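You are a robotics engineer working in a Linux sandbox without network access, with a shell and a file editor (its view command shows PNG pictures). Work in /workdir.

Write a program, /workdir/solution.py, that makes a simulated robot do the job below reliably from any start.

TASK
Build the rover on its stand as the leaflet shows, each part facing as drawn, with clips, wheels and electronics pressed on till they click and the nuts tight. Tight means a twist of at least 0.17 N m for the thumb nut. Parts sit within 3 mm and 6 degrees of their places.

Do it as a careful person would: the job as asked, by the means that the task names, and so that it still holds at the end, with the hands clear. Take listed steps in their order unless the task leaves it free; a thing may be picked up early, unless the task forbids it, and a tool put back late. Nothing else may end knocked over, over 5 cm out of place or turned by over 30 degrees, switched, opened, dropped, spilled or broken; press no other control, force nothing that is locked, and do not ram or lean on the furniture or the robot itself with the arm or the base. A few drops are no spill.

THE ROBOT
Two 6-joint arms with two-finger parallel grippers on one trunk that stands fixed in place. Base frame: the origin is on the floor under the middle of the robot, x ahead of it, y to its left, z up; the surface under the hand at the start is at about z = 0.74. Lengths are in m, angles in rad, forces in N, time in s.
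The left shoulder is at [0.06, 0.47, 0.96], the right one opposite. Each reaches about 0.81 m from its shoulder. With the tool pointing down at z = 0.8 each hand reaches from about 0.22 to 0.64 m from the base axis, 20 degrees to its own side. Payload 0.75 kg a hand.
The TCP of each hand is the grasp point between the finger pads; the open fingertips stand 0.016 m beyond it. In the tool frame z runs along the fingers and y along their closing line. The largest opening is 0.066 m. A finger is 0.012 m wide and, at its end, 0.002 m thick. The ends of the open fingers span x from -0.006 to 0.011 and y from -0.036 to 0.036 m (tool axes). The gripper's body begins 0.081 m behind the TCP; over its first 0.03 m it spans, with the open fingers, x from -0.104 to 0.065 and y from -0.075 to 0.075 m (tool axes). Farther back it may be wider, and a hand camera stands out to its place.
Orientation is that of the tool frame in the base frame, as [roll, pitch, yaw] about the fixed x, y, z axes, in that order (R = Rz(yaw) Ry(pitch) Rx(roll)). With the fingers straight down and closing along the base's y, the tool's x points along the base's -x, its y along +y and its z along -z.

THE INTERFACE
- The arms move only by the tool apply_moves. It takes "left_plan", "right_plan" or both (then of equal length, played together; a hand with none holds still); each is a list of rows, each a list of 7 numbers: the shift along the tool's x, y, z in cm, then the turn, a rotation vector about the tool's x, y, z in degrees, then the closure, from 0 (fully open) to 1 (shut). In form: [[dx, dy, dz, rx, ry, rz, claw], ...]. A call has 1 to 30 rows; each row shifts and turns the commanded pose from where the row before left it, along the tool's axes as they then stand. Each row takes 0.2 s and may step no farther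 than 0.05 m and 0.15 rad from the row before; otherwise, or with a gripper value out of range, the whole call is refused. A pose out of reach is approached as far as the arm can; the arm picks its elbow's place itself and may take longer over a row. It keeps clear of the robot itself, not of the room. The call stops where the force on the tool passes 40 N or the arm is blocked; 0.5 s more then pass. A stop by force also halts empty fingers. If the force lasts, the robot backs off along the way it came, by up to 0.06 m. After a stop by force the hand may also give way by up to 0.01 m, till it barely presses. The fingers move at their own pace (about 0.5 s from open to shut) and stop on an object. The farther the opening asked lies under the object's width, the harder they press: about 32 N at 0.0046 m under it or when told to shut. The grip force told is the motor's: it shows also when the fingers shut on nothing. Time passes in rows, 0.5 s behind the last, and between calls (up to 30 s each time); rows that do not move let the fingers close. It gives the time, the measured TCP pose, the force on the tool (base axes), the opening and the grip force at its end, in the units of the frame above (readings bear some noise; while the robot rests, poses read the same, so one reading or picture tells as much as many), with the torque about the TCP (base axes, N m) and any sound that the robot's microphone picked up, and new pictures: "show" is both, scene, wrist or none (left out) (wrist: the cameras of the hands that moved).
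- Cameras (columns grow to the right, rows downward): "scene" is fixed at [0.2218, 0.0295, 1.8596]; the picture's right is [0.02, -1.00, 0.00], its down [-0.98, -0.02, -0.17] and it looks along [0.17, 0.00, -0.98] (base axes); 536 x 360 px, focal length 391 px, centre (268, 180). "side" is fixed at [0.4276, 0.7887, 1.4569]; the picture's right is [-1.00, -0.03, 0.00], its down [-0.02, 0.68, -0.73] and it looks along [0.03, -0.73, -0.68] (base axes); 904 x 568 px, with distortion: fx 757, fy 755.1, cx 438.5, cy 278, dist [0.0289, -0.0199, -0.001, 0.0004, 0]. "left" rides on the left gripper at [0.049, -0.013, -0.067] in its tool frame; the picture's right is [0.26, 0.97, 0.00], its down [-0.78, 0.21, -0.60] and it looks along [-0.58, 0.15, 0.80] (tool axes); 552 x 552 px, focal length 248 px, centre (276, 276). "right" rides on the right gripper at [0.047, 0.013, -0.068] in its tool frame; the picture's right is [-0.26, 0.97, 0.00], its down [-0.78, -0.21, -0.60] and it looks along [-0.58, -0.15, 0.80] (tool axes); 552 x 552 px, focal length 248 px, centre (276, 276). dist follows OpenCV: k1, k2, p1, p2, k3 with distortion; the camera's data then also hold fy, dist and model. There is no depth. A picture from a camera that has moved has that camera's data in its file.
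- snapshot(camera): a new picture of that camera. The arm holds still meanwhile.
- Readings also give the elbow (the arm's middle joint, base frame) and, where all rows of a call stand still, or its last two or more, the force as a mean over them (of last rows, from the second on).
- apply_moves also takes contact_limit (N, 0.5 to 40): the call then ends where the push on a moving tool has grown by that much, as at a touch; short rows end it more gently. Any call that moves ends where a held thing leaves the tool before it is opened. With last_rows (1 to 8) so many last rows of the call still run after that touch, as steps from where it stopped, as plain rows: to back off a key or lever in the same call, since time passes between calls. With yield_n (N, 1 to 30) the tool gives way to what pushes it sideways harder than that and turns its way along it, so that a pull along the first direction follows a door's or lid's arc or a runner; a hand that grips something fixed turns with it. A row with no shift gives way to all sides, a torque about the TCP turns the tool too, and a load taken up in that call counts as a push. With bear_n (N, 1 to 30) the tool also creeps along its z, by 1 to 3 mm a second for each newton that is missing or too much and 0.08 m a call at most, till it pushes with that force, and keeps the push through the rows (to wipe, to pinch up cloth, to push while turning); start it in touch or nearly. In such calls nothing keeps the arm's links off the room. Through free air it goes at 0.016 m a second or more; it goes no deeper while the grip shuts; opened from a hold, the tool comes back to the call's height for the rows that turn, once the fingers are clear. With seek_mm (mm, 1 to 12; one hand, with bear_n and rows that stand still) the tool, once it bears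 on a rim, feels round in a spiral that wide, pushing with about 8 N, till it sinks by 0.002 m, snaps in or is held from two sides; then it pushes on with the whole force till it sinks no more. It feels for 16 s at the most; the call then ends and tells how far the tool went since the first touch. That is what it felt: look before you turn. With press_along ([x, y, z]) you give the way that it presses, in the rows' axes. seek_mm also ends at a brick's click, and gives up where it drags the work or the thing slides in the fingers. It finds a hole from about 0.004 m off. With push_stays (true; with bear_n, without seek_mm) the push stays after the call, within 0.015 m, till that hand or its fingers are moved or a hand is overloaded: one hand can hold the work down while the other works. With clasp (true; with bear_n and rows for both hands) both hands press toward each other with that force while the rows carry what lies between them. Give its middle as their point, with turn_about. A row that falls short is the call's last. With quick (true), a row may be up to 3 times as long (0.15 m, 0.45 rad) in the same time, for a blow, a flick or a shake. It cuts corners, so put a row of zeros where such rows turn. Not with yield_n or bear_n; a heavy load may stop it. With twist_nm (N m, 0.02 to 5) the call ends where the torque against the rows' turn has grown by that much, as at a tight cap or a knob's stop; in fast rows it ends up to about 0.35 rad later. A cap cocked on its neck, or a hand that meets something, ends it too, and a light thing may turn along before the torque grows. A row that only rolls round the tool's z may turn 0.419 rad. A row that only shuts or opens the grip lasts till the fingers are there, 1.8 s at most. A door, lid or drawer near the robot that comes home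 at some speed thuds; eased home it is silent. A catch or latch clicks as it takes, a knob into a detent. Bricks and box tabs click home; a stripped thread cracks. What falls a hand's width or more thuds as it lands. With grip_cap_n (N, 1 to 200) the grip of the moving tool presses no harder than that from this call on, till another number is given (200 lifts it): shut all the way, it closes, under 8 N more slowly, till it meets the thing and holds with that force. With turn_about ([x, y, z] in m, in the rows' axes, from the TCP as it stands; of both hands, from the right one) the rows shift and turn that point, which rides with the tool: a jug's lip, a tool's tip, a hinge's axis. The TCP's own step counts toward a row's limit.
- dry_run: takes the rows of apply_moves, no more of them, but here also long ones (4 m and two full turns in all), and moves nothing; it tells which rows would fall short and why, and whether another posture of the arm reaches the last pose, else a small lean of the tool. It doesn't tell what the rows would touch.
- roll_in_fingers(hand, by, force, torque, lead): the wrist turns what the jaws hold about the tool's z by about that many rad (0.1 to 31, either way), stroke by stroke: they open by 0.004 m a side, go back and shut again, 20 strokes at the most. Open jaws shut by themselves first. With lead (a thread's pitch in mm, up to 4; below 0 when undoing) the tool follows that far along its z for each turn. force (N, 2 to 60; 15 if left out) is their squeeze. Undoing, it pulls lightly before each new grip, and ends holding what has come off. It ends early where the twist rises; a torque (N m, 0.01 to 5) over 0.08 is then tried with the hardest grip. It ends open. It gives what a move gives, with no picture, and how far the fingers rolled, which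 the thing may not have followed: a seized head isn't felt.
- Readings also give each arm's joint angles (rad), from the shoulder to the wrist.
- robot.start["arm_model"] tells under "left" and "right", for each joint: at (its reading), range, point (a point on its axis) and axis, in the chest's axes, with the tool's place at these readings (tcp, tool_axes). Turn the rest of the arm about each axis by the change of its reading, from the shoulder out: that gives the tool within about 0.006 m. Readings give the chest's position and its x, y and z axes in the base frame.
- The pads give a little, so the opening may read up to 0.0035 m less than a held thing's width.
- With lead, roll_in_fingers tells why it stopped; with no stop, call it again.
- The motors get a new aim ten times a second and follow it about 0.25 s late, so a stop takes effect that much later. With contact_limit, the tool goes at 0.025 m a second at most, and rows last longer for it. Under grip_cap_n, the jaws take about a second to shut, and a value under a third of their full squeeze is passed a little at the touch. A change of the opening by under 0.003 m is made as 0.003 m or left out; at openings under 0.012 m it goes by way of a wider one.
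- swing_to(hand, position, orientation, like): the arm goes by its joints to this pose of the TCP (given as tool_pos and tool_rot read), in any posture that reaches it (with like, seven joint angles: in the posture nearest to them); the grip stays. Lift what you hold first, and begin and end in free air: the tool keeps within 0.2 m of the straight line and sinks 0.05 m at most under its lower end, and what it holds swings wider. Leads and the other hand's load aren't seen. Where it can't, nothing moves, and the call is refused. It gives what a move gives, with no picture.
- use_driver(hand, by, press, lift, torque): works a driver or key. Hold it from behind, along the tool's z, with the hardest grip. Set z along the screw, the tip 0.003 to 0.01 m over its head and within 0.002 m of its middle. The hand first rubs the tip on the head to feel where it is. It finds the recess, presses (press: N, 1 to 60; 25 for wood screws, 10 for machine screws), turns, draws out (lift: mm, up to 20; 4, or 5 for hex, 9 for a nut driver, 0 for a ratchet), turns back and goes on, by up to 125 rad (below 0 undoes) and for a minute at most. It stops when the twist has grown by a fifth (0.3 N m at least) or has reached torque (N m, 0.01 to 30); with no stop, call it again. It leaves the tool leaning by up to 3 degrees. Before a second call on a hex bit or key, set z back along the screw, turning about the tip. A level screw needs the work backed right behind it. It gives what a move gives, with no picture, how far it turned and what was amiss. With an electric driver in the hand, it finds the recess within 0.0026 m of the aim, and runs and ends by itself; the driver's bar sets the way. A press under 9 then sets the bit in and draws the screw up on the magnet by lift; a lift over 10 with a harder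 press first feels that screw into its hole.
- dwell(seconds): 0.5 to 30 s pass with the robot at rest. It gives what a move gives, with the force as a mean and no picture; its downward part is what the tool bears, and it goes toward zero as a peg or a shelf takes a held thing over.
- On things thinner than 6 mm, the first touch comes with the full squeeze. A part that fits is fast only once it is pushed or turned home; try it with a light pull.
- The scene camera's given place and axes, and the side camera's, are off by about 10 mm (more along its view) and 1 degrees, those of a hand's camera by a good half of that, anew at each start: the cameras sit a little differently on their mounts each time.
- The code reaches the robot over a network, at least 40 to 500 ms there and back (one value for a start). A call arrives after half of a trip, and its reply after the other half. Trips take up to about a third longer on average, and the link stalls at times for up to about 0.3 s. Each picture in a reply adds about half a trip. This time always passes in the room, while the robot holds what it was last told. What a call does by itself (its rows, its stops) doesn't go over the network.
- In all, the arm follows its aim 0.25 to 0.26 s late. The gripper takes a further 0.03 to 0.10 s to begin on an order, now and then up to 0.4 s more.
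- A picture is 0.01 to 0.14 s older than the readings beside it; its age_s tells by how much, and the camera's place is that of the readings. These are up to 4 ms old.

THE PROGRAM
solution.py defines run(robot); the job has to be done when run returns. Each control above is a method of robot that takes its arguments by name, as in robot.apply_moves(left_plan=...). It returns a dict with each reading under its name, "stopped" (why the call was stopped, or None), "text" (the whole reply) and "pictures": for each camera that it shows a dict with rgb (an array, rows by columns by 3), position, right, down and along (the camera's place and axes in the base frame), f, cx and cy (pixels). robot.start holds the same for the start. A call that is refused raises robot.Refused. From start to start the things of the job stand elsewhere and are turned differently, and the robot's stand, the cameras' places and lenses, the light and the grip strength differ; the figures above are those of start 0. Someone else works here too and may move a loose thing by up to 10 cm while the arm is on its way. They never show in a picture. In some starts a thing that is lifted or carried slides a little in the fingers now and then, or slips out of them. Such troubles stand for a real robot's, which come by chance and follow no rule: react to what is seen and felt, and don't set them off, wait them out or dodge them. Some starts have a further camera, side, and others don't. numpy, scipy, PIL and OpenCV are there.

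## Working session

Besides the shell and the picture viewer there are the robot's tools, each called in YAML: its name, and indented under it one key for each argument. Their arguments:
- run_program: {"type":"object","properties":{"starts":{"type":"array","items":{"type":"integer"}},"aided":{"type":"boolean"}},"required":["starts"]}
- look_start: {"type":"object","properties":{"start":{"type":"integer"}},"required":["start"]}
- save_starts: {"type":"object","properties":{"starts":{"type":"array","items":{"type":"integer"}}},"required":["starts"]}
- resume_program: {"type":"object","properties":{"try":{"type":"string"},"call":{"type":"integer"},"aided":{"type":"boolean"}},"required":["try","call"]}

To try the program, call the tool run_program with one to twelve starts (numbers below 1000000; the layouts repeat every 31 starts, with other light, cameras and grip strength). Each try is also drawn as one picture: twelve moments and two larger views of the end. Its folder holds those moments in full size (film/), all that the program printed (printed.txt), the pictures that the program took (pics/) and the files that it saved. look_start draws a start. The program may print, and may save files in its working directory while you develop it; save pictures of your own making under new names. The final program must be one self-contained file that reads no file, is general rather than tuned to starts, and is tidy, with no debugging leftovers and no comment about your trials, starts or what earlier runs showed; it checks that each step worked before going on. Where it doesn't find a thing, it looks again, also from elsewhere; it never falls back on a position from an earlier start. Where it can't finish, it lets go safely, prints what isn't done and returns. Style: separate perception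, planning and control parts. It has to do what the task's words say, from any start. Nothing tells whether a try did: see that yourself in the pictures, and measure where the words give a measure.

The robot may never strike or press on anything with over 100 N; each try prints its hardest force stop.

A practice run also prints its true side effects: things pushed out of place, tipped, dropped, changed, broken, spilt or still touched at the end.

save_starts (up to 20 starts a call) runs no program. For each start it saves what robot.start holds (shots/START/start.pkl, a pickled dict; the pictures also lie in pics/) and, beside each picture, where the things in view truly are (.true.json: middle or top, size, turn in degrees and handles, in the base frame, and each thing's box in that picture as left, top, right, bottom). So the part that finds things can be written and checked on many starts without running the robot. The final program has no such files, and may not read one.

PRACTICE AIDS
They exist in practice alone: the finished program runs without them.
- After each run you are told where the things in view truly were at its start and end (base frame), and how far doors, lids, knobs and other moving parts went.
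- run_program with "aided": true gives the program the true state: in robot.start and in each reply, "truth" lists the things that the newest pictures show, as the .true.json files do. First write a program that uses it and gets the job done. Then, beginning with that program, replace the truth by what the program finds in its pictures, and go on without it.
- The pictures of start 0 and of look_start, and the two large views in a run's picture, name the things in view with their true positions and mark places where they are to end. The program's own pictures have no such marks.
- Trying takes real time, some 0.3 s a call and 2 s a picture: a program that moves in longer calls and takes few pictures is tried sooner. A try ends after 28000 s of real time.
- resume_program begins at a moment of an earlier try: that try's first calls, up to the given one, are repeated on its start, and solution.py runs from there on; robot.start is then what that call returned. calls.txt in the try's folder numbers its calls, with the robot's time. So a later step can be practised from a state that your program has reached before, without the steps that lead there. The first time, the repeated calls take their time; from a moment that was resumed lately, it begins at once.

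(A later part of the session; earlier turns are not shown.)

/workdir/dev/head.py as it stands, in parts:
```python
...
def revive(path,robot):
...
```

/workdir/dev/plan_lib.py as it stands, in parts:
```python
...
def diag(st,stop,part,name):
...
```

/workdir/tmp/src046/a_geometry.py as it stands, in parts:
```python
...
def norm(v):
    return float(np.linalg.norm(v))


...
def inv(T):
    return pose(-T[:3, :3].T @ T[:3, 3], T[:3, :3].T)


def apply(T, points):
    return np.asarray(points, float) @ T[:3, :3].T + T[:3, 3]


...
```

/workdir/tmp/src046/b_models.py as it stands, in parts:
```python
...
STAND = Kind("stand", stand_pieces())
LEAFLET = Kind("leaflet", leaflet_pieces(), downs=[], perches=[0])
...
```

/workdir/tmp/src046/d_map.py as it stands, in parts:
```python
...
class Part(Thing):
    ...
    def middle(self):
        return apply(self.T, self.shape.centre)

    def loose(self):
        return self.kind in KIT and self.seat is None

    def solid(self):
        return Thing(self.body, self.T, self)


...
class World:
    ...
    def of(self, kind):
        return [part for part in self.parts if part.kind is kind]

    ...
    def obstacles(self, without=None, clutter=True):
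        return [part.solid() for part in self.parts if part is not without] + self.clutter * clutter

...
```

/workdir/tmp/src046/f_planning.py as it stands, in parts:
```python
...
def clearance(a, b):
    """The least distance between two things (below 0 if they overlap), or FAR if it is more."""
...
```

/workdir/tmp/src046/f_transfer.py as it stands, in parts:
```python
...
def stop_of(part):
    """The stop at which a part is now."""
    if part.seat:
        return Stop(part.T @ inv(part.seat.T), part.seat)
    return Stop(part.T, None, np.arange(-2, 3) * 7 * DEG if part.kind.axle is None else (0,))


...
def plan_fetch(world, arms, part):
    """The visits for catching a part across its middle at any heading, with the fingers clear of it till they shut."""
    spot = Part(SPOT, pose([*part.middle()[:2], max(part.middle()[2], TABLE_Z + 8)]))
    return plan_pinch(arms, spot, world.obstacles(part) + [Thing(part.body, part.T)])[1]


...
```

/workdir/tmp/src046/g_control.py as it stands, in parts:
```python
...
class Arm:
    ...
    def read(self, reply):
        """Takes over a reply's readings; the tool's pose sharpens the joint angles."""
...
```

```bash
cd /workdir; for s in $(seq 220 231); do echo "== $s"; grep -E "DROPPED|found |GIVEN|misfit.* 4 0\.[3-9]" runs/046_start$s/log.txt | sed -n '/DROPPED/,$p' | sed 's/ cpu[0-9]*//;s/ [0-9]*s\]/]/;s/[0-9]* of [0-9]* at//' | awk '{k=$2 $3 $4; if($2=="found"){c[$3]++; if(c[$3]>2) next} if($2=="DROPPED") delete c; print}' | cut -c1-100; done
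```

```text
== 220
[157] DROPPED motor  [493.  48. 915.] over [-40.  12. 175.]
[174] found motor 0.7 [428.35 174.77 750.65]
[226] DROPPED clip  [494.  43. 891.] over [-43.  21. 150.]
[243] found clip 0.73 [473.33  73.82 747.53]
[449] DROPPED spacer  [398.  37. 946.] over [-35. -75. 237.]
[464] found spacer 0.68 [418.74  79.06 746.13]
[519] DROPPED upper deck  [506. -44. 918.] over [ 57.  40. 175.]
[534] found upper deck 0.7 [ 501.27 -214.84  768.49]
[538] found sensor 0.71 [ 522.04 -324.77  748.55]
[587] found thumb nut 0.76 [ 440.12 -480.73  747.38]
[656] DROPPED thumb nut  [396.  -5. 903.] over [ 16. -82. 161.]
[670] found thumb nut 0.74 [351.4  -76.45 746.15]
[760] found sensor 0.73 [327.82 -71.1  746.82]
== 221
[413] DROPPED upper deck  [419. -55. 964.] over [  7. -15. 237.]
[429] found deck rest 0.67 [ 460.84 -291.02  746.02]
[433] found upper deck 0.73 [ 439.45 -182.87  764.73]
[496] DROPPED thumb nut  [507. -93. 914.] over [ 41.  75. 182.]
[507] misfit thumb nut 4 0.3 [ -0.33  -1.55 -11.51   4.29  -0.35   0.  ]
[544] DROPPED thumb nut  [506. -22. 958.] over [-21.  83. 217.]
[562] misfit thumb nut 4 0.3 [  0.24  -2.96 -11.99   4.49   0.43   0.  ]
[587] found thumb nut 0.72 [ 367.89 -319.35  745.57]
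[587] found thumb nut 0.71 [ 406.42 -152.61  745.35]
[741] GIVEN UP thumb nut
[750] DROPPED board  [475. -85. 936.] over [ 46.  41. 188.]
[764] found board 0.73 [ 422.49 -161.54  743.77]
[780] GIVEN UP board
== 222
[183] DROPPED motor  [497.  42. 907.] over [-41.  20. 180.]
[194] found motor 0.57 [504.98 -18.48 794.31]
[220] found deck rest 0.41 [544.26 205.6  745.32]
[220] found motor 0.73 [313.55  92.49 757.53]
[910] DROPPED clip  [436. -28. 930.] over [ 27. -62. 177.]
[1008] GIVEN UP clip
[1070] found wheel 0.58 [ 520.33 -102.17  752.96]
[1169] GIVEN UP wheel
[1329] DROPPED thumb nut  [541.  41. 950.] over [-34.  65. 223.]
[1341] misfit thumb nut 4 0.3 [ 1.35 -1.88 -8.8   3.75 -3.33  0.01]
[1372] DROPPED thumb nut  [409. -40. 918.] over [ 55. -52. 171.]
[1383] misfit thumb nut 4 0.32 [  1.06  -3.07 -10.72   1.08  -2.24   0.  ]
[1387] found clip 0.42 [463.89 101.58 758.04]
[1387] found thumb nut 0.68 [ 464.34 -143.72  745.88]
[1466] found thumb nut 0.58 [535.22 366.08 751.96]
[1510] DROPPED board  [513.  -5. 954.] over [ 10.  38. 214.]
[1522] found board 0.51 [508.78 -17.93 844.82]
[1639] DROPPED sensor  [393. -57. 916.] over [ 61. -83. 174.]
[1654] found sensor 0.74 [ 527.14 -157.82  747.75]
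[1730] found sensor 0.63 [383.8   -0.56 746.92]
== 223
[543] DROPPED board  [517.  79. 950.] over [ 27.  30. 205.]
[586] found board 0.62 [465.62  15.66 745.13]
[594] GIVEN UP board
[654] DROPPED sensor  [407.  86. 960.] over [ 21. -75. 213.]
[700] found sensor 0.56 [501.57  50.47 753.91]
[733] found sensor 0.58 [501.72  51.   753.13]
[747] GIVEN UP sensor
== 224
[164] DROPPED battery  [435.  29. 915.] over [-35. -46. 174.]
[179] found battery 0.82 [528.18 244.31 750.99]
[255] DROPPED clip  [498.  39. 883.] over [-39.  22. 153.]
[271] found clip 0.58 [399.54 114.17 753.18]
[452] DROPPED spacer  [551.  41. 942.] over [-43.  73. 207.]
[498] DROPPED spacer  [416.  31. 935.] over [-44. -61. 187.]
[513] found spacer 0.62 [475.11  74.83 745.84]
[582] found spacer 0.65 [569.17  49.95 746.13]
[635] GIVEN UP spacer
== 225
[321] DROPPED spacer  [478. -17. 924.] over [-18.  27. 167.]
[336] found spacer 0.47 [411.49 102.68 745.96]
[389] found spacer 0.45 [410.17 103.4  745.99]
[449] DROPPED upper deck  [406. -14. 981.] over [ 18. -12. 231.]
[465] found upper deck 0.75 [ 419.26 -146.36  767.99]
[551] DROPPED thumb nut  [497.  40. 954.] over [-38.  70. 226.]
[562] misfit thumb nut 4 0.31 [  0.22  -2.58 -10.07   1.88  -2.38   0.  ]
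[562] misfit thumb nut 4 0.32 [ 0.1   1.26 -9.34 -3.3  -0.87 -0.  ]
[575] DROPPED thumb nut  [496.  42. 950.] over [-40.  71. 226.]
[586] misfit thumb nut 4 0.32 [  0.2   -2.66 -10.38   1.22  -3.99   0.  ]
[586] misfit thumb nut 4 0.3 [-0.09  1.67 -9.52 -2.97 -1.41 -0.  ]
[593] misfit thumb nut 4 0.31 [ -0.1   -2.79 -10.59   0.66  -2.     0.  ]
[618] found thumb nut 0.76 [ 461.49 -125.45  746.76]
[618] found thumb nut 0.75 [ 444.58 -238.44  746.34]
[628] GIVEN UP thumb nut
[712] DROPPED board  [459.  -9. 915.] over [ 11.  30. 174.]
[723] found board 0.59 [453.77 -31.59 842.53]
== 226
[200] DROPPED clip  [539. -42. 932.] over [ 33.   7. 191.]
[216] found clip 0.58 [679.55  41.28 746.72]
[221] found deck rest 0.44 [594.59 175.56 747.79]
[233] GIVEN UP clip
[563] DROPPED board  [538. -31. 917.] over [ 45.   3. 179.]
[578] found board 0.56 [481.86 -86.7  745.28]
[606] found board 0.51 [389.51 -56.03 745.42]
== 227
[405] DROPPED spacer  [356. -11. 943.] over [-42. -71. 204.]
[420] found spacer 0.53 [374.65  17.3  745.86]
[447] found spacer 0.52 [253.5    0.99 745.76]
[457] DROPPED spacer  [354. -13. 958.] over [-35. -76. 202.]
[542] GIVEN UP spacer
[553] DROPPED upper deck  [438. -76. 960.] over [ 53.  41. 208.]
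[568] found upper deck 0.72 [ 556.02 -195.17  764.65]
[629] DROPPED thumb nut  [503. -92. 911.] over [ 42.  74. 182.]
[640] misfit thumb nut 4 0.36 [ -2.08  -2.64 -10.62  -4.69   5.54  -0.03]
[640] misfit thumb nut 4 0.3 [ 0.54  0.   -9.26  3.84 -2.37  0.02]
[642] found thumb nut 0.66 [ 542.78 -242.89  747.33]
[649] found thumb nut 0.8 [ 604.48 -473.72  748.  ]
[751] DROPPED thumb nut  [353. -14. 957.] over [-31. -82. 213.]
[765] found thumb nut 0.55 [347.33 -33.46 746.47]
[781] GIVEN UP thumb nut
[790] DROPPED board  [471. -72. 916.] over [ 58.  50. 172.]
[802] found board 0.66 [ 489.51 -176.2   746.31]
[848] DROPPED beacon  [ 389.  -55. 1012.] over [ 11. -39. 284.]
[892] found beacon 0.59 [ 523.83 -608.67  751.73]
== 228
[163] DROPPED motor  [440. -85. 918.] over [ 30. -16. 172.]
[210] found motor 0.74 [242.54 -51.53 758.91]
[649] DROPPED spacer  [355.  -8. 944.] over [-43. -71. 205.]
[664] found spacer 0.6 [387.6   30.77 746.05]
[734] DROPPED thumb nut  [501. -90. 922.] over [ 49.  78. 178.]
[746] misfit thumb nut 4 0.38 [ -2.32  -2.48 -10.21  -5.72   6.54   0.01]
[746] misfit thumb nut 4 0.32 [  1.35  -1.54 -10.53   5.28  -4.19  -0.01]
[748] found thumb nut 0.54 [ 559.01 -329.47  746.43]
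[905] found sensor 0.73 [ 288.3  -113.22  747.55]
[931] found sensor 0.69 [279.32  -0.37 747.54]
== 229
[403] DROPPED upper deck  [ 447.   22. 1031.] over [ 53.  -7. 285.]
[452] found upper deck 0.7 [490.29 -75.62 763.24]
[518] found thumb nut 0.82 [ 394.32 -105.54  746.17]
[527] DROPPED thumb nut  [545.   3. 967.] over [ 54.  70. 221.]
[541] misfit thumb nut 4 0.31 [  0.74  -2.6  -11.55   3.84  -0.58  -0.01]
[572] DROPPED thumb nut  [518.  35. 905.] over [ 51.  19. 158.]
[584] misfit thumb nut 4 0.3 [  0.36  -2.82 -11.79   4.42   0.01  -0.01]
[587] found thumb nut 0.56 [446.58 -56.47 745.98]
[722] GIVEN UP thumb nut
[747] DROPPED board  [524.  53. 909.] over [  1.  47. 176.]
[842] GIVEN UP board
== 230
[165] DROPPED motor  [478. -71. 923.] over [ 33.  65. 183.]
[181] found motor 0.6 [ 522.76 -299.55  758.11]
[597] DROPPED thumb nut  [496. -96. 922.] over [ 43.  74. 182.]
[609] misfit thumb nut 4 0.3 [  0.67  -1.56 -11.54   2.54  -2.42  -0.  ]
[612] found thumb nut 0.56 [532.59 -95.92 746.64]
[620] GIVEN UP thumb nut
[630] DROPPED thumb nut  [497. -11. 924.] over [-42.  73. 213.]
[641] found thumb nut 0.62 [469.76 -32.52 835.74]
[716] found thumb nut 0.56 [272.13 -31.62 745.76]
[845] DROPPED sensor  [348. -52. 964.] over [ -6. -83. 211.]
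[859] found sensor 0.68 [ 274.09 -101.71  748.1 ]
== 231
[576] DROPPED spacer  [495. -96. 975.] over [ 44.  72. 249.]
[587] found spacer 0.52 [487.28 -63.16 803.81]
[762] found deck rest 0.74 [ 424.18 -258.13  745.48]
[762] found thumb nut 0.75 [ 529.72 -362.36  745.34]
[790] found thumb nut 0.75 [272.32  94.18 747.69]
[800] DROPPED thumb nut  [498.  -9. 909.] over [-42.  73. 179.]
[815] found thumb nut 0.64 [587.14  18.46 744.84]
[848] DROPPED thumb nut  [351. -88. 914.] over [ 36. -70. 185.]
[862] found thumb nut 0.43 [ 394.59 -113.77  751.57]
[887] found thumb nut 0.56 [265.91  -1.85 753.89]
[984] DROPPED beacon  [385. -51. 998.] over [  1. -38. 278.]
[996] found beacon 0.59 [374.11 -80.78 840.4 ]
[1020] found beacon 0.64 [269.28  -1.39 752.46]
```

```bash
cd /workdir && cat > tmp/d18.py <<'E'
exec(open('/workdir/dev/plan_lib.py').read())
def state_after(s,call):
    ns=sorted(int(f.split('state')[-1][:-4]) for f in glob.glob(f'/workdir/runs/046_start{s}/state*.pkl'));n=min([n for n in ns if n>=call] or [ns[-1]])
    return revive(f'/workdir/runs/046_start{s}/state{n}.pkl',None),n
CASES=((221,780,'board'),(223,594,'board'),(223,700,'sensor'),(224,582,'spacer'),(225,628,'thumb nut'),(226,233,'clip'),(227,781,'thumb nut'),(230,620,'thumb nut'))
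if sys.argv[0].endswith('d18.py'):
  for s,call,name in CASES:
    st,n=state_after(s,call);W=st.world;S=W.of(STAND)[0];L=W.of(LEAFLET)[0]
    for p in W.parts:
        if p.kind.name==name and p.loose() and norm(p.middle()-S.middle())<200:
            near=sorted((round(clearance(p.solid(),o),1),o.part.kind.name if o.part else 'clutter') for o in W.obstacles(p))[:3]
            print(s,n,name,p.middle().round(),p.T[2,:3].round(2),'in stand',apply(inv(S.T),p.middle()).round(),'leaf',apply(inv(L.T),p.middle()).round(),near)
            diag(st,stop_of(p),p,name);print('   fetch',len(plan_fetch(W,st.arms,p)))
E
python3 tmp/d18.py | sed 's/table/tb/g;s/wheel/wh/g;s/leafl/lf/g;s/chass/ch/g;s/upper/dk/g;s/thumb/nt/g' | cut -c1-560
```

```text
221 799 board [ 422. -162.  745.] [-0.    0.03 -1.  ] in stand [111. -10.   5.] leaf [-133. -275.    2.] [(18.1, 'wh'), (26.9, 'stand'), (27.1, 'chis')]
    board [ 422. -162.  751.] up [-0.  0. -1.] rw53t-40:wh/batte,beaco,ch,motor,space,nt,dk rw53t-30:wh/batte,beaco,ch,motor,space,nt,dk rw53t-20:wh/ch,motor,nt,dk,wh rw53t-10:dk,wh/ch,motor,nt,dk,wh rw53t0:dk,wh/motor,dk,wh rw53t10:motor,nt,dk,wh/ch,motor,space,nt,dk,wh rw53t20:ch,motor,space,nt,dk,wh/wh rw53t30:batte,ch,motor,space,nt,dk,wh/batte,beaco,ch,motor,space,nt,dk rw53t40:batte,beaco,ch,motor,space,nt,dk/wh rw53t50:batte,beaco,ch,motor,space,stand,nt,dk/wh
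   fetch 0
223 614 board [466.  16. 745.] [ 0.    0.02 -1.  ] in stand [ 84. -17.   5.] leaf [-209. -174.    3.] [(5.1, 'stand'), (18.6, 'wh'), (27.5, 'chis')]
    board [466.  16. 751.] up [ 0.  0. -1.] lw53t-40:batte,beaco,ch,clip,motor,space,stand,nt,dk,wh lw53t-30:batte,beaco,ch,clip,motor,space,stand,nt,dk,wh/batte,beaco,ch,clip,motor,space,stand,nt,dk lw53t-20:beaco,ch,clip,motor,space,nt,dk,wh/batte,beaco,ch,clip,motor,space,nt,dk,wh lw53t-10:beaco,ch,clip,motor,nt,dk,wh/beaco,ch,clip,motor,space,nt,dk,wh lw53t0:beaco,ch,clip,motor,nt,dk,wh/beaco,ch,clip,motor,dk,wh lw53t10:beaco,ch,clip,motor,nt,dk,wh/ch,clip,motor,space,nt,dk,wh lw53t20:batte,beaco,ch,clip,motor,nt,dk,wh/batte,beaco,ch,clip,motor,space
   fetch 0
223 700 sensor [502.  50. 754.] [ 0.28 -0.96 -0.08] in stand [50. 19. 14.] leaf [-174. -138.   12.] [(-0.4, 'board'), (1.4, 'stand'), (8.2, 'wh')]
    sensor [504.  60. 749.] up [ 0.3 -1.  -0.1] lw21t-40:batte,beaco,board,ch,clip,motor,space,stand,nt,dk/batte,beaco,board,ch,motor,space,stand,nt,dk lw21t-30:batte,beaco,board,ch,clip,motor,space,stand,nt,dk/batte,beaco,board,ch,motor,space,stand,nt,dk lw21t-20:batte,beaco,board,ch,clip,motor,stand,nt,dk/batte,beaco,board,ch,clip,motor,space,stand,nt,dk lw21t-10:beaco,board,ch,clip,motor,stand,nt,dk/batte,beaco,board,ch,clip,motor,stand,nt,dk lw21t10:board,ch,clip,motor,space,stand,nt,dk/batte,beaco,board,ch,clip,motor,space,stand,nt,dk lw21t20:batte,
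   fetch 0
224 582 spacer [569.  50. 746.] [-1. -0.  0.] in stand [-50.  91.   6.] leaf [-119.   49.    6.] [(10.1, 'stand'), (24.1, 'wh'), (28.1, 'chis')]
    spacer [569.  50. 746.] up [-1. -0.  0.] lw12t-40:wh lw12t-30:wh
   fetch 0
225 651 nt nut [598.  -2. 746.] [-0. -0.  1.] in stand [  1. 173.   6.] leaf [-40. -54.   5.] [(28.2, 'lfet'), (30.0, 'battery'), (30.0, 'beacon')]
    nt nut [598.  -2. 740.] up [-0. -0.  1.] lw24t-40:space,dk,wh/ch,motor,space,dk,wh lw24t40:dk,wh/ch,motor,space,dk,wh lw24t50:ch,space,dk,wh/ch,motor,space,dk,wh rw24t-40:ch,clip,motor,space,nt,dk,wh/ch,space,nt,dk rw24t40:ch,motor,space,stand,nt,dk,wh/ch,motor,space,stand,nt,dk rw24t50:ch,motor,space,stand,nt,dk,wh/ch,motor,space,nt,dk,wh
   fetch 0
226 251 clip [679.  42. 748.] [-0. -1. -0.] in stand [-47. 154.   8.] leaf [-61. 102.   8.] [(30.0, 'battery'), (30.0, 'beacon'), (30.0, 'board')]
    clip [679.  42. 748.] up [-0. -1. -0.] 
   fetch 0
227 818 nt nut [347. -34. 747.] [-0.  0.  1.] in stand [-16. -82.   7.] leaf [-283.  124.    7.] [(9.0, 'chis'), (24.7, 'stand'), (30.0, 'battery')]
    nt nut [347. -34. 740.] up [-0.  0.  1.] lw24t-40:batte,ch,clip,motor,stand,dk,wh/batte,ch,motor,stand,dk,wh lw24t-30:batte,ch,clip,motor,stand,dk,wh/batte,ch,stand,dk,wh lw24t-20:batte,ch,stand,nt,dk,wh/batte,ch,clip,stand,dk,wh lw24t-10:batte,ch,space,nt,dk/batte,ch,nt,dk lw24t0:batte,ch,stand,dk/batte,ch,dk lw24t10:batte,ch,dk/ch,dk lw24t20:batte,ch,dk/ch,dk lw24t30:batte,ch,dk/ch,dk lw24t40:ch,dk/ch lw24t50:ch,dk/ch rw24t-40:batte,ch,space,stand,nt,dk/batte,ch,clip,motor,space,stand,nt,dk rw24t-30:batte,ch,space,stand,nt,dk/batte,ch,space,stand,n
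   fetch 0
230 658 nt nut [286. -49. 746.] [ 0. -0.  1.] in stand [  -2. -136.    6.] leaf [-251.  -53.    6.] [(30.0, 'battery'), (30.0, 'beacon'), (30.0, 'board')]
    nt nut [286. -49. 740.] up [ 0. -0.  1.] lw24t-40:batte,ch,clip,motor,space,dk,wh/batte,ch,space,dk lw24t-30:batte,ch,clip,motor,space,dk/batte,ch,clip,motor,space,dk,wh lw24t-20:ch,motor,space,dk/ch,clip,motor,space,dk lw24t-10:OK2 lw24t0:OK10 lw24t10:OK24 lw24t20:OK26 lw24t30:OK7 lw24t40:ch,space,dk/clutt lw24t50:OK1 rw24t-40:ch,space,dk/batte,ch,space,dk rw24t-30:ch,space,dk/batte,ch,space,dk rw24t-20:ch,space,dk/ch,dk rw24t-10:OK2 rw24t0:OK9 rw24t10:OK24 rw24t20:OK28 rw24t30:OK9 rw24t40:ch,space,dk/ch,dk rw24t50:clutt/dk
   fetch 2
230 658 nt nut [532. -96. 746.] [0. 0. 1.] in stand [ 42. 111.   7.] leaf [  -5. -104.    6.] [(-0.7, 'lfet'), (24.5, 'stand'), (25.4, 'wh')]
    nt nut [532. -96. 740.] up [0. 0. 1.] rw24t-40:batte,ch,clip,lf,motor,space,stand,dk,wh/batte,ch,clip,motor,space,stand,dk,wh rw24t-30:batte,ch,clip,lf,motor,space,stand,dk,wh/batte,ch,lf,motor,space,stand,dk,wh rw24t-20:batte,ch,clip,lf,motor,space,dk,wh/batte,ch,lf,space,dk,wh rw24t-10:ch,lf,motor,space,dk,wh/ch,clip,lf,motor,space,dk,wh rw24t0:ch,lf,space,dk,wh/ch,lf,dk,wh rw24t10:ch,lf,motor,space,dk,wh/ch,lf,space,dk,wh rw24t20:ch,clip,lf,motor,space,dk,wh/ch,lf,motor,space,dk,wh rw24t30:ch,clip,lf,motor,space,stand,dk,wh/ch,clip,lf,motor,space,
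   fetch 0
230 658 nt nut [295.  34. 752.] [ 0.38  0.92 -0.  ] in stand [ -85. -128.   12.] leaf [-241.   29.   11.] [(30.0, 'battery'), (30.0, 'beacon'), (30.0, 'board')]
    nt nut [300.  37. 752.] up [ 0.4  0.9 -0. ] lw24t-40:space,dk/clutt,dk lw24t-30:OK1 lw24t-20:OK1 lw24t-10:OK3 lw24t10:OK13 lw24t20:OK9 lw24t30:OK11 lw24t40:OK5 lw24t50:OK1 rw24t-40:clutt rw24t-30:clutt rw24t-20:ch,space,dk/clutt,dk rw24t-10:OK3 rw24t10:OK12 rw24t20:OK7 rw24t30:OK8 rw24t40:OK1 rw24t50:clutt
   fetch 2
```

```bash
cd /workdir; ls; wc -l src/*.py; cat build.sh
```

```text
build.sh
dev
pics
res.py
res.sh
runs
shots
solution.py
src
start0
stocks
tmp
   215 src/a_geometry.py
   276 src/b_models.py
   118 src/b_zrobot.py
   384 src/c_vision.py
   327 src/d_map.py
   260 src/e_finder.py
   150 src/f_planning.py
   287 src/f_transfer.py
   226 src/g_control.py
   171 src/h_job.py
   369 src/i_handling.py
   235 src/j_build.py
  3018 total
#!/bin/bash
# build.sh TAIL  -> dev build ; build.sh -> final build
cd /workdir
if [ -n "$1" ]; then cat src/*.py dev/head.py "$@" > solution.py; else cat src/*.py | grep -v '  #D$' > solution.py; fi
python3 -c "import ast;ast.parse(open('solution.py').read())"
```

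```bash
cd /workdir; cat src/f_planning.py
```

```text
# ======================================================================================
# Planning: room around the hand, routes and viewpoints
# ======================================================================================

FAR = 30.0


def clearance(a, b):
    """The least distance between two things (below 0 if they overlap), or FAR if it is more."""
    to_a = inv(a.T) @ b.T
    spheres = a.shape.distances(apply(to_a, b.shape.centres)) - b.shape.radii
    near_a, near_b = (spheres < FAR).any(1), (spheres < FAR).any(0)
    if not near_a.any():
        return FAR
    least = FAR
    for shape, chosen, points in ((a.shape, near_a, apply(to_a, b.shape.probes)),
                                  (b.shape, near_b, apply(inv(to_a), a.shape.probes))):
        centres, radii = shape.centres[chosen], shape.radii[chosen, None]
        low, high = np.maximum((centres - radii).min(0), shape.low), np.minimum((centres + radii).max(0), shape.high)
        points = points[((points > low - least) & (points < high + least)).all(1)]
        if len(points):
            least = min(least, float(shape.distances(points, chosen).min()))
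    return least


class Room:
    """Tells how much room moving things have among obstacles."""

    def __init__(self, obstacles):
        self.obstacles = obstacles
        corners = [apply(thing.T, thing.shape.corners) for thing in obstacles]
        self.low, self.high = np.array([c.min(0) for c in corners]), np.array([c.max(0) for c in corners])

    def around(self, thing, enough=-np.inf):
        """The least distance to an obstacle; the search ends early once it is under enough."""
        corners = apply(thing.T, thing.shape.corners)
        apart = np.maximum(self.low - corners.max(0), corners.min(0) - self.high).max(1)
        least = FAR
        for number in np.argsort(apart):
            if apart[number] >= least or least < enough:
                break
            least = min(least, clearance(thing, self.obstacles[number]))
        return least

    def within(self, thing, distance):
        """The obstacles that are nearer than a distance, and how near."""
        corners = apply(thing.T, thing.shape.corners)
        apart = np.maximum(self.low - corners.max(0), corners.min(0) - self.high).max(1)
        pairs = [(self.obstacles[k], clearance(thing, self.obstacles[k])) for k in np.flatnonzero(apart < distance)]
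        return [(obstacle, room) for obstacle, room in pairs if room < distance]


def height_over_table(thing):
    return float((thing.shape.corners @ thing.T[2, :3]).min() + thing.T[2, 3] - TABLE_Z)


def straight(chain, T, shift, step=8.0):
    """Postures that move the tool from a pose along a line, as nearly as the joints allow."""
    shares = np.linspace(0, 1, max(2, int(np.ceil(norm(shift) / step)) + 1))
    poses = np.repeat(T[None], len(shares), 0)
    poses[:, :3, 3] += shares[:, None] * shift
    q = chain.solve(poses)
    q[:, [3, 5]] = np.unwrap(q[:, [3, 5]], axis=0)
    return np.clip(q, chain.LOW + 1e-6, chain.HIGH - 1e-6)


def sweep(start, end, step=20.0):
    """Postures on the way from one to another, about a step apart at the hand."""
    length = np.abs(end - start) @ [600, 600, 500, 150, 250, 110]
    return start + (end - start) * np.linspace(0, 1, int(length / step) + 2)[:, None]


class Router:
    """Finds free ways for a hand and what it holds. Bodies are things placed in the tool's frame."""

    RISES = (0, 45, 90, 150, 230)

    def __init__(self, chain, bodies, room):
        self.chain, self.bodies, self.room = chain, bodies, room

    def margin(self, postures, enough):
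        least = FAR
        for T in self.chain.tool(np.array(postures)):
            for body in self.bodies:
                moved = Thing(body.shape, T @ body.T)
                least = min(least, height_over_table(moved), self.room.around(moved, enough))
            if least < enough:
                break
        return least

    def headroom(self, T, shift):
        """The least room around the bodies as they shift from a pose and then rise."""
        way = [shift / 2] + [shift + rise * EZ for rise in range(0, 100, 12)]
        return min(self.room.around(Thing(body.shape, pose(step) @ T @ body.T)) for step in way for body in self.bodies)

    def sidestep(self, T):
        """The shift that takes the bodies out from under what would keep them from rising."""
        shifts = [length * rot(k * 30 * DEG * EZ) @ EX + 3 * EZ for length in (12, 24, 40, 60) for k in range(12)]
        return max(shifts, key=lambda shift: min(self.headroom(T, shift), 7) - norm(shift) / 25)

    def exits(self, q, safe):
        """Ways up from a posture that come no nearer to anything than is safe, or than it is already."""
        T, needed, ways = self.chain.tool(q), min(self.margin([q], -5) - 1.5, safe), []
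        for rise in self.RISES:
            way = np.vstack([q, straight(self.chain, T, rise * EZ, 15)[1:]]) if rise else q[None]
            if rise and (np.abs(np.diff(way, axis=0)).max() > 0.6 or self.margin(way[len(ways[-1]):], needed) < needed):
                break
            ways.append(way)
        return ways

    def route(self, start, end):
        """Legs from one posture to another, or None."""
        for (safe, wanted), folded in itertools.product(((5, 22), (5, 9), (0, 9), (-3, 4)), (False, True)):
            pairs = itertools.product(self.exits(start, safe), self.exits(end, safe))
            for up, down in sorted(pairs, key=lambda pair: len(pair[0]) + len(pair[1])):
                stops = [up[-1], down[-1]]
                if folded:
                    stops[1:1] = [np.r_[q[0], -0.55, 1.9, q[3:]] for q in stops]
                if self.margin(stops, wanted) < wanted:
                    continue
                if all(self.margin(sweep(a, b), wanted) >= wanted for a, b in zip(stops, stops[1:])):
                    return [leg for leg in [up, *zip(stops, stops[1:]), down[::-1]] if len(leg) > 1]
        return None


def search_pattern(way, span, pitch):
    """Offsets across a direction at which to feel for a seat, in widening rings, and turns for a part with a wide span."""
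    R, turn = turn_onto(EZ, way), 1.6 / span if span > 40 else 0.0
    offsets = [R @ [np.sin(a), np.cos(a), 0] * ring * pitch for ring, count in enumerate((1, 6, 10))
               for a in np.arange(count) * 2 * np.pi / count]
    offsets.sort(key=lambda offset: round(norm(offset) - 0.3 * abs(offset[2]) - 0.1 * offset[2], 1))
    centred = [(offsets[0], share * turn) for share in ((0, 0, 1, -1) if turn else (0, 0))]
    return centred + list(zip(offsets[1:], itertools.cycle((0, turn / 2, -turn / 2))))


def viewpoints(chain, mount, target, distance, direction, near, roll=None):
    """Postures, the best first, in which the camera has a point in the clear part of its picture."""
    aim = mount[:3, :3] @ unit([0, -0.38, 1])
    leans = [rot(lean * DEG * np.array([np.cos(a), np.sin(a), 0])) for lean in (0, 10, 20, 30, 42, 55)
             for a in np.arange(12 if lean else 1) * np.pi / 6]
    rolls = turns(2, np.arange(18) * np.pi / 9) @ turn_onto(aim, EZ)
    R = (turn_onto(EZ, direction) @ np.array(leans)[:, None] @ rolls).reshape(-1, 3, 3)
    poses = np.repeat(np.eye(4)[None], len(R), 0)
    poses[:, :3, :3], poses[:, :3, 3] = R, target - R @ (aim * distance + mount[:3, 3])
    q = chain.solve(poses)
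    cost = chain.strain(q) + 2.5 * np.arccos(np.clip(R @ aim @ unit(direction), -1, 1))
    cost += 0.1 * np.abs(q - near).sum(1) if roll is None else 0.6 * np.abs(q[:, 5] - roll)
    return [q[k] for k in np.argsort(cost) if np.isfinite(cost[k])]
```

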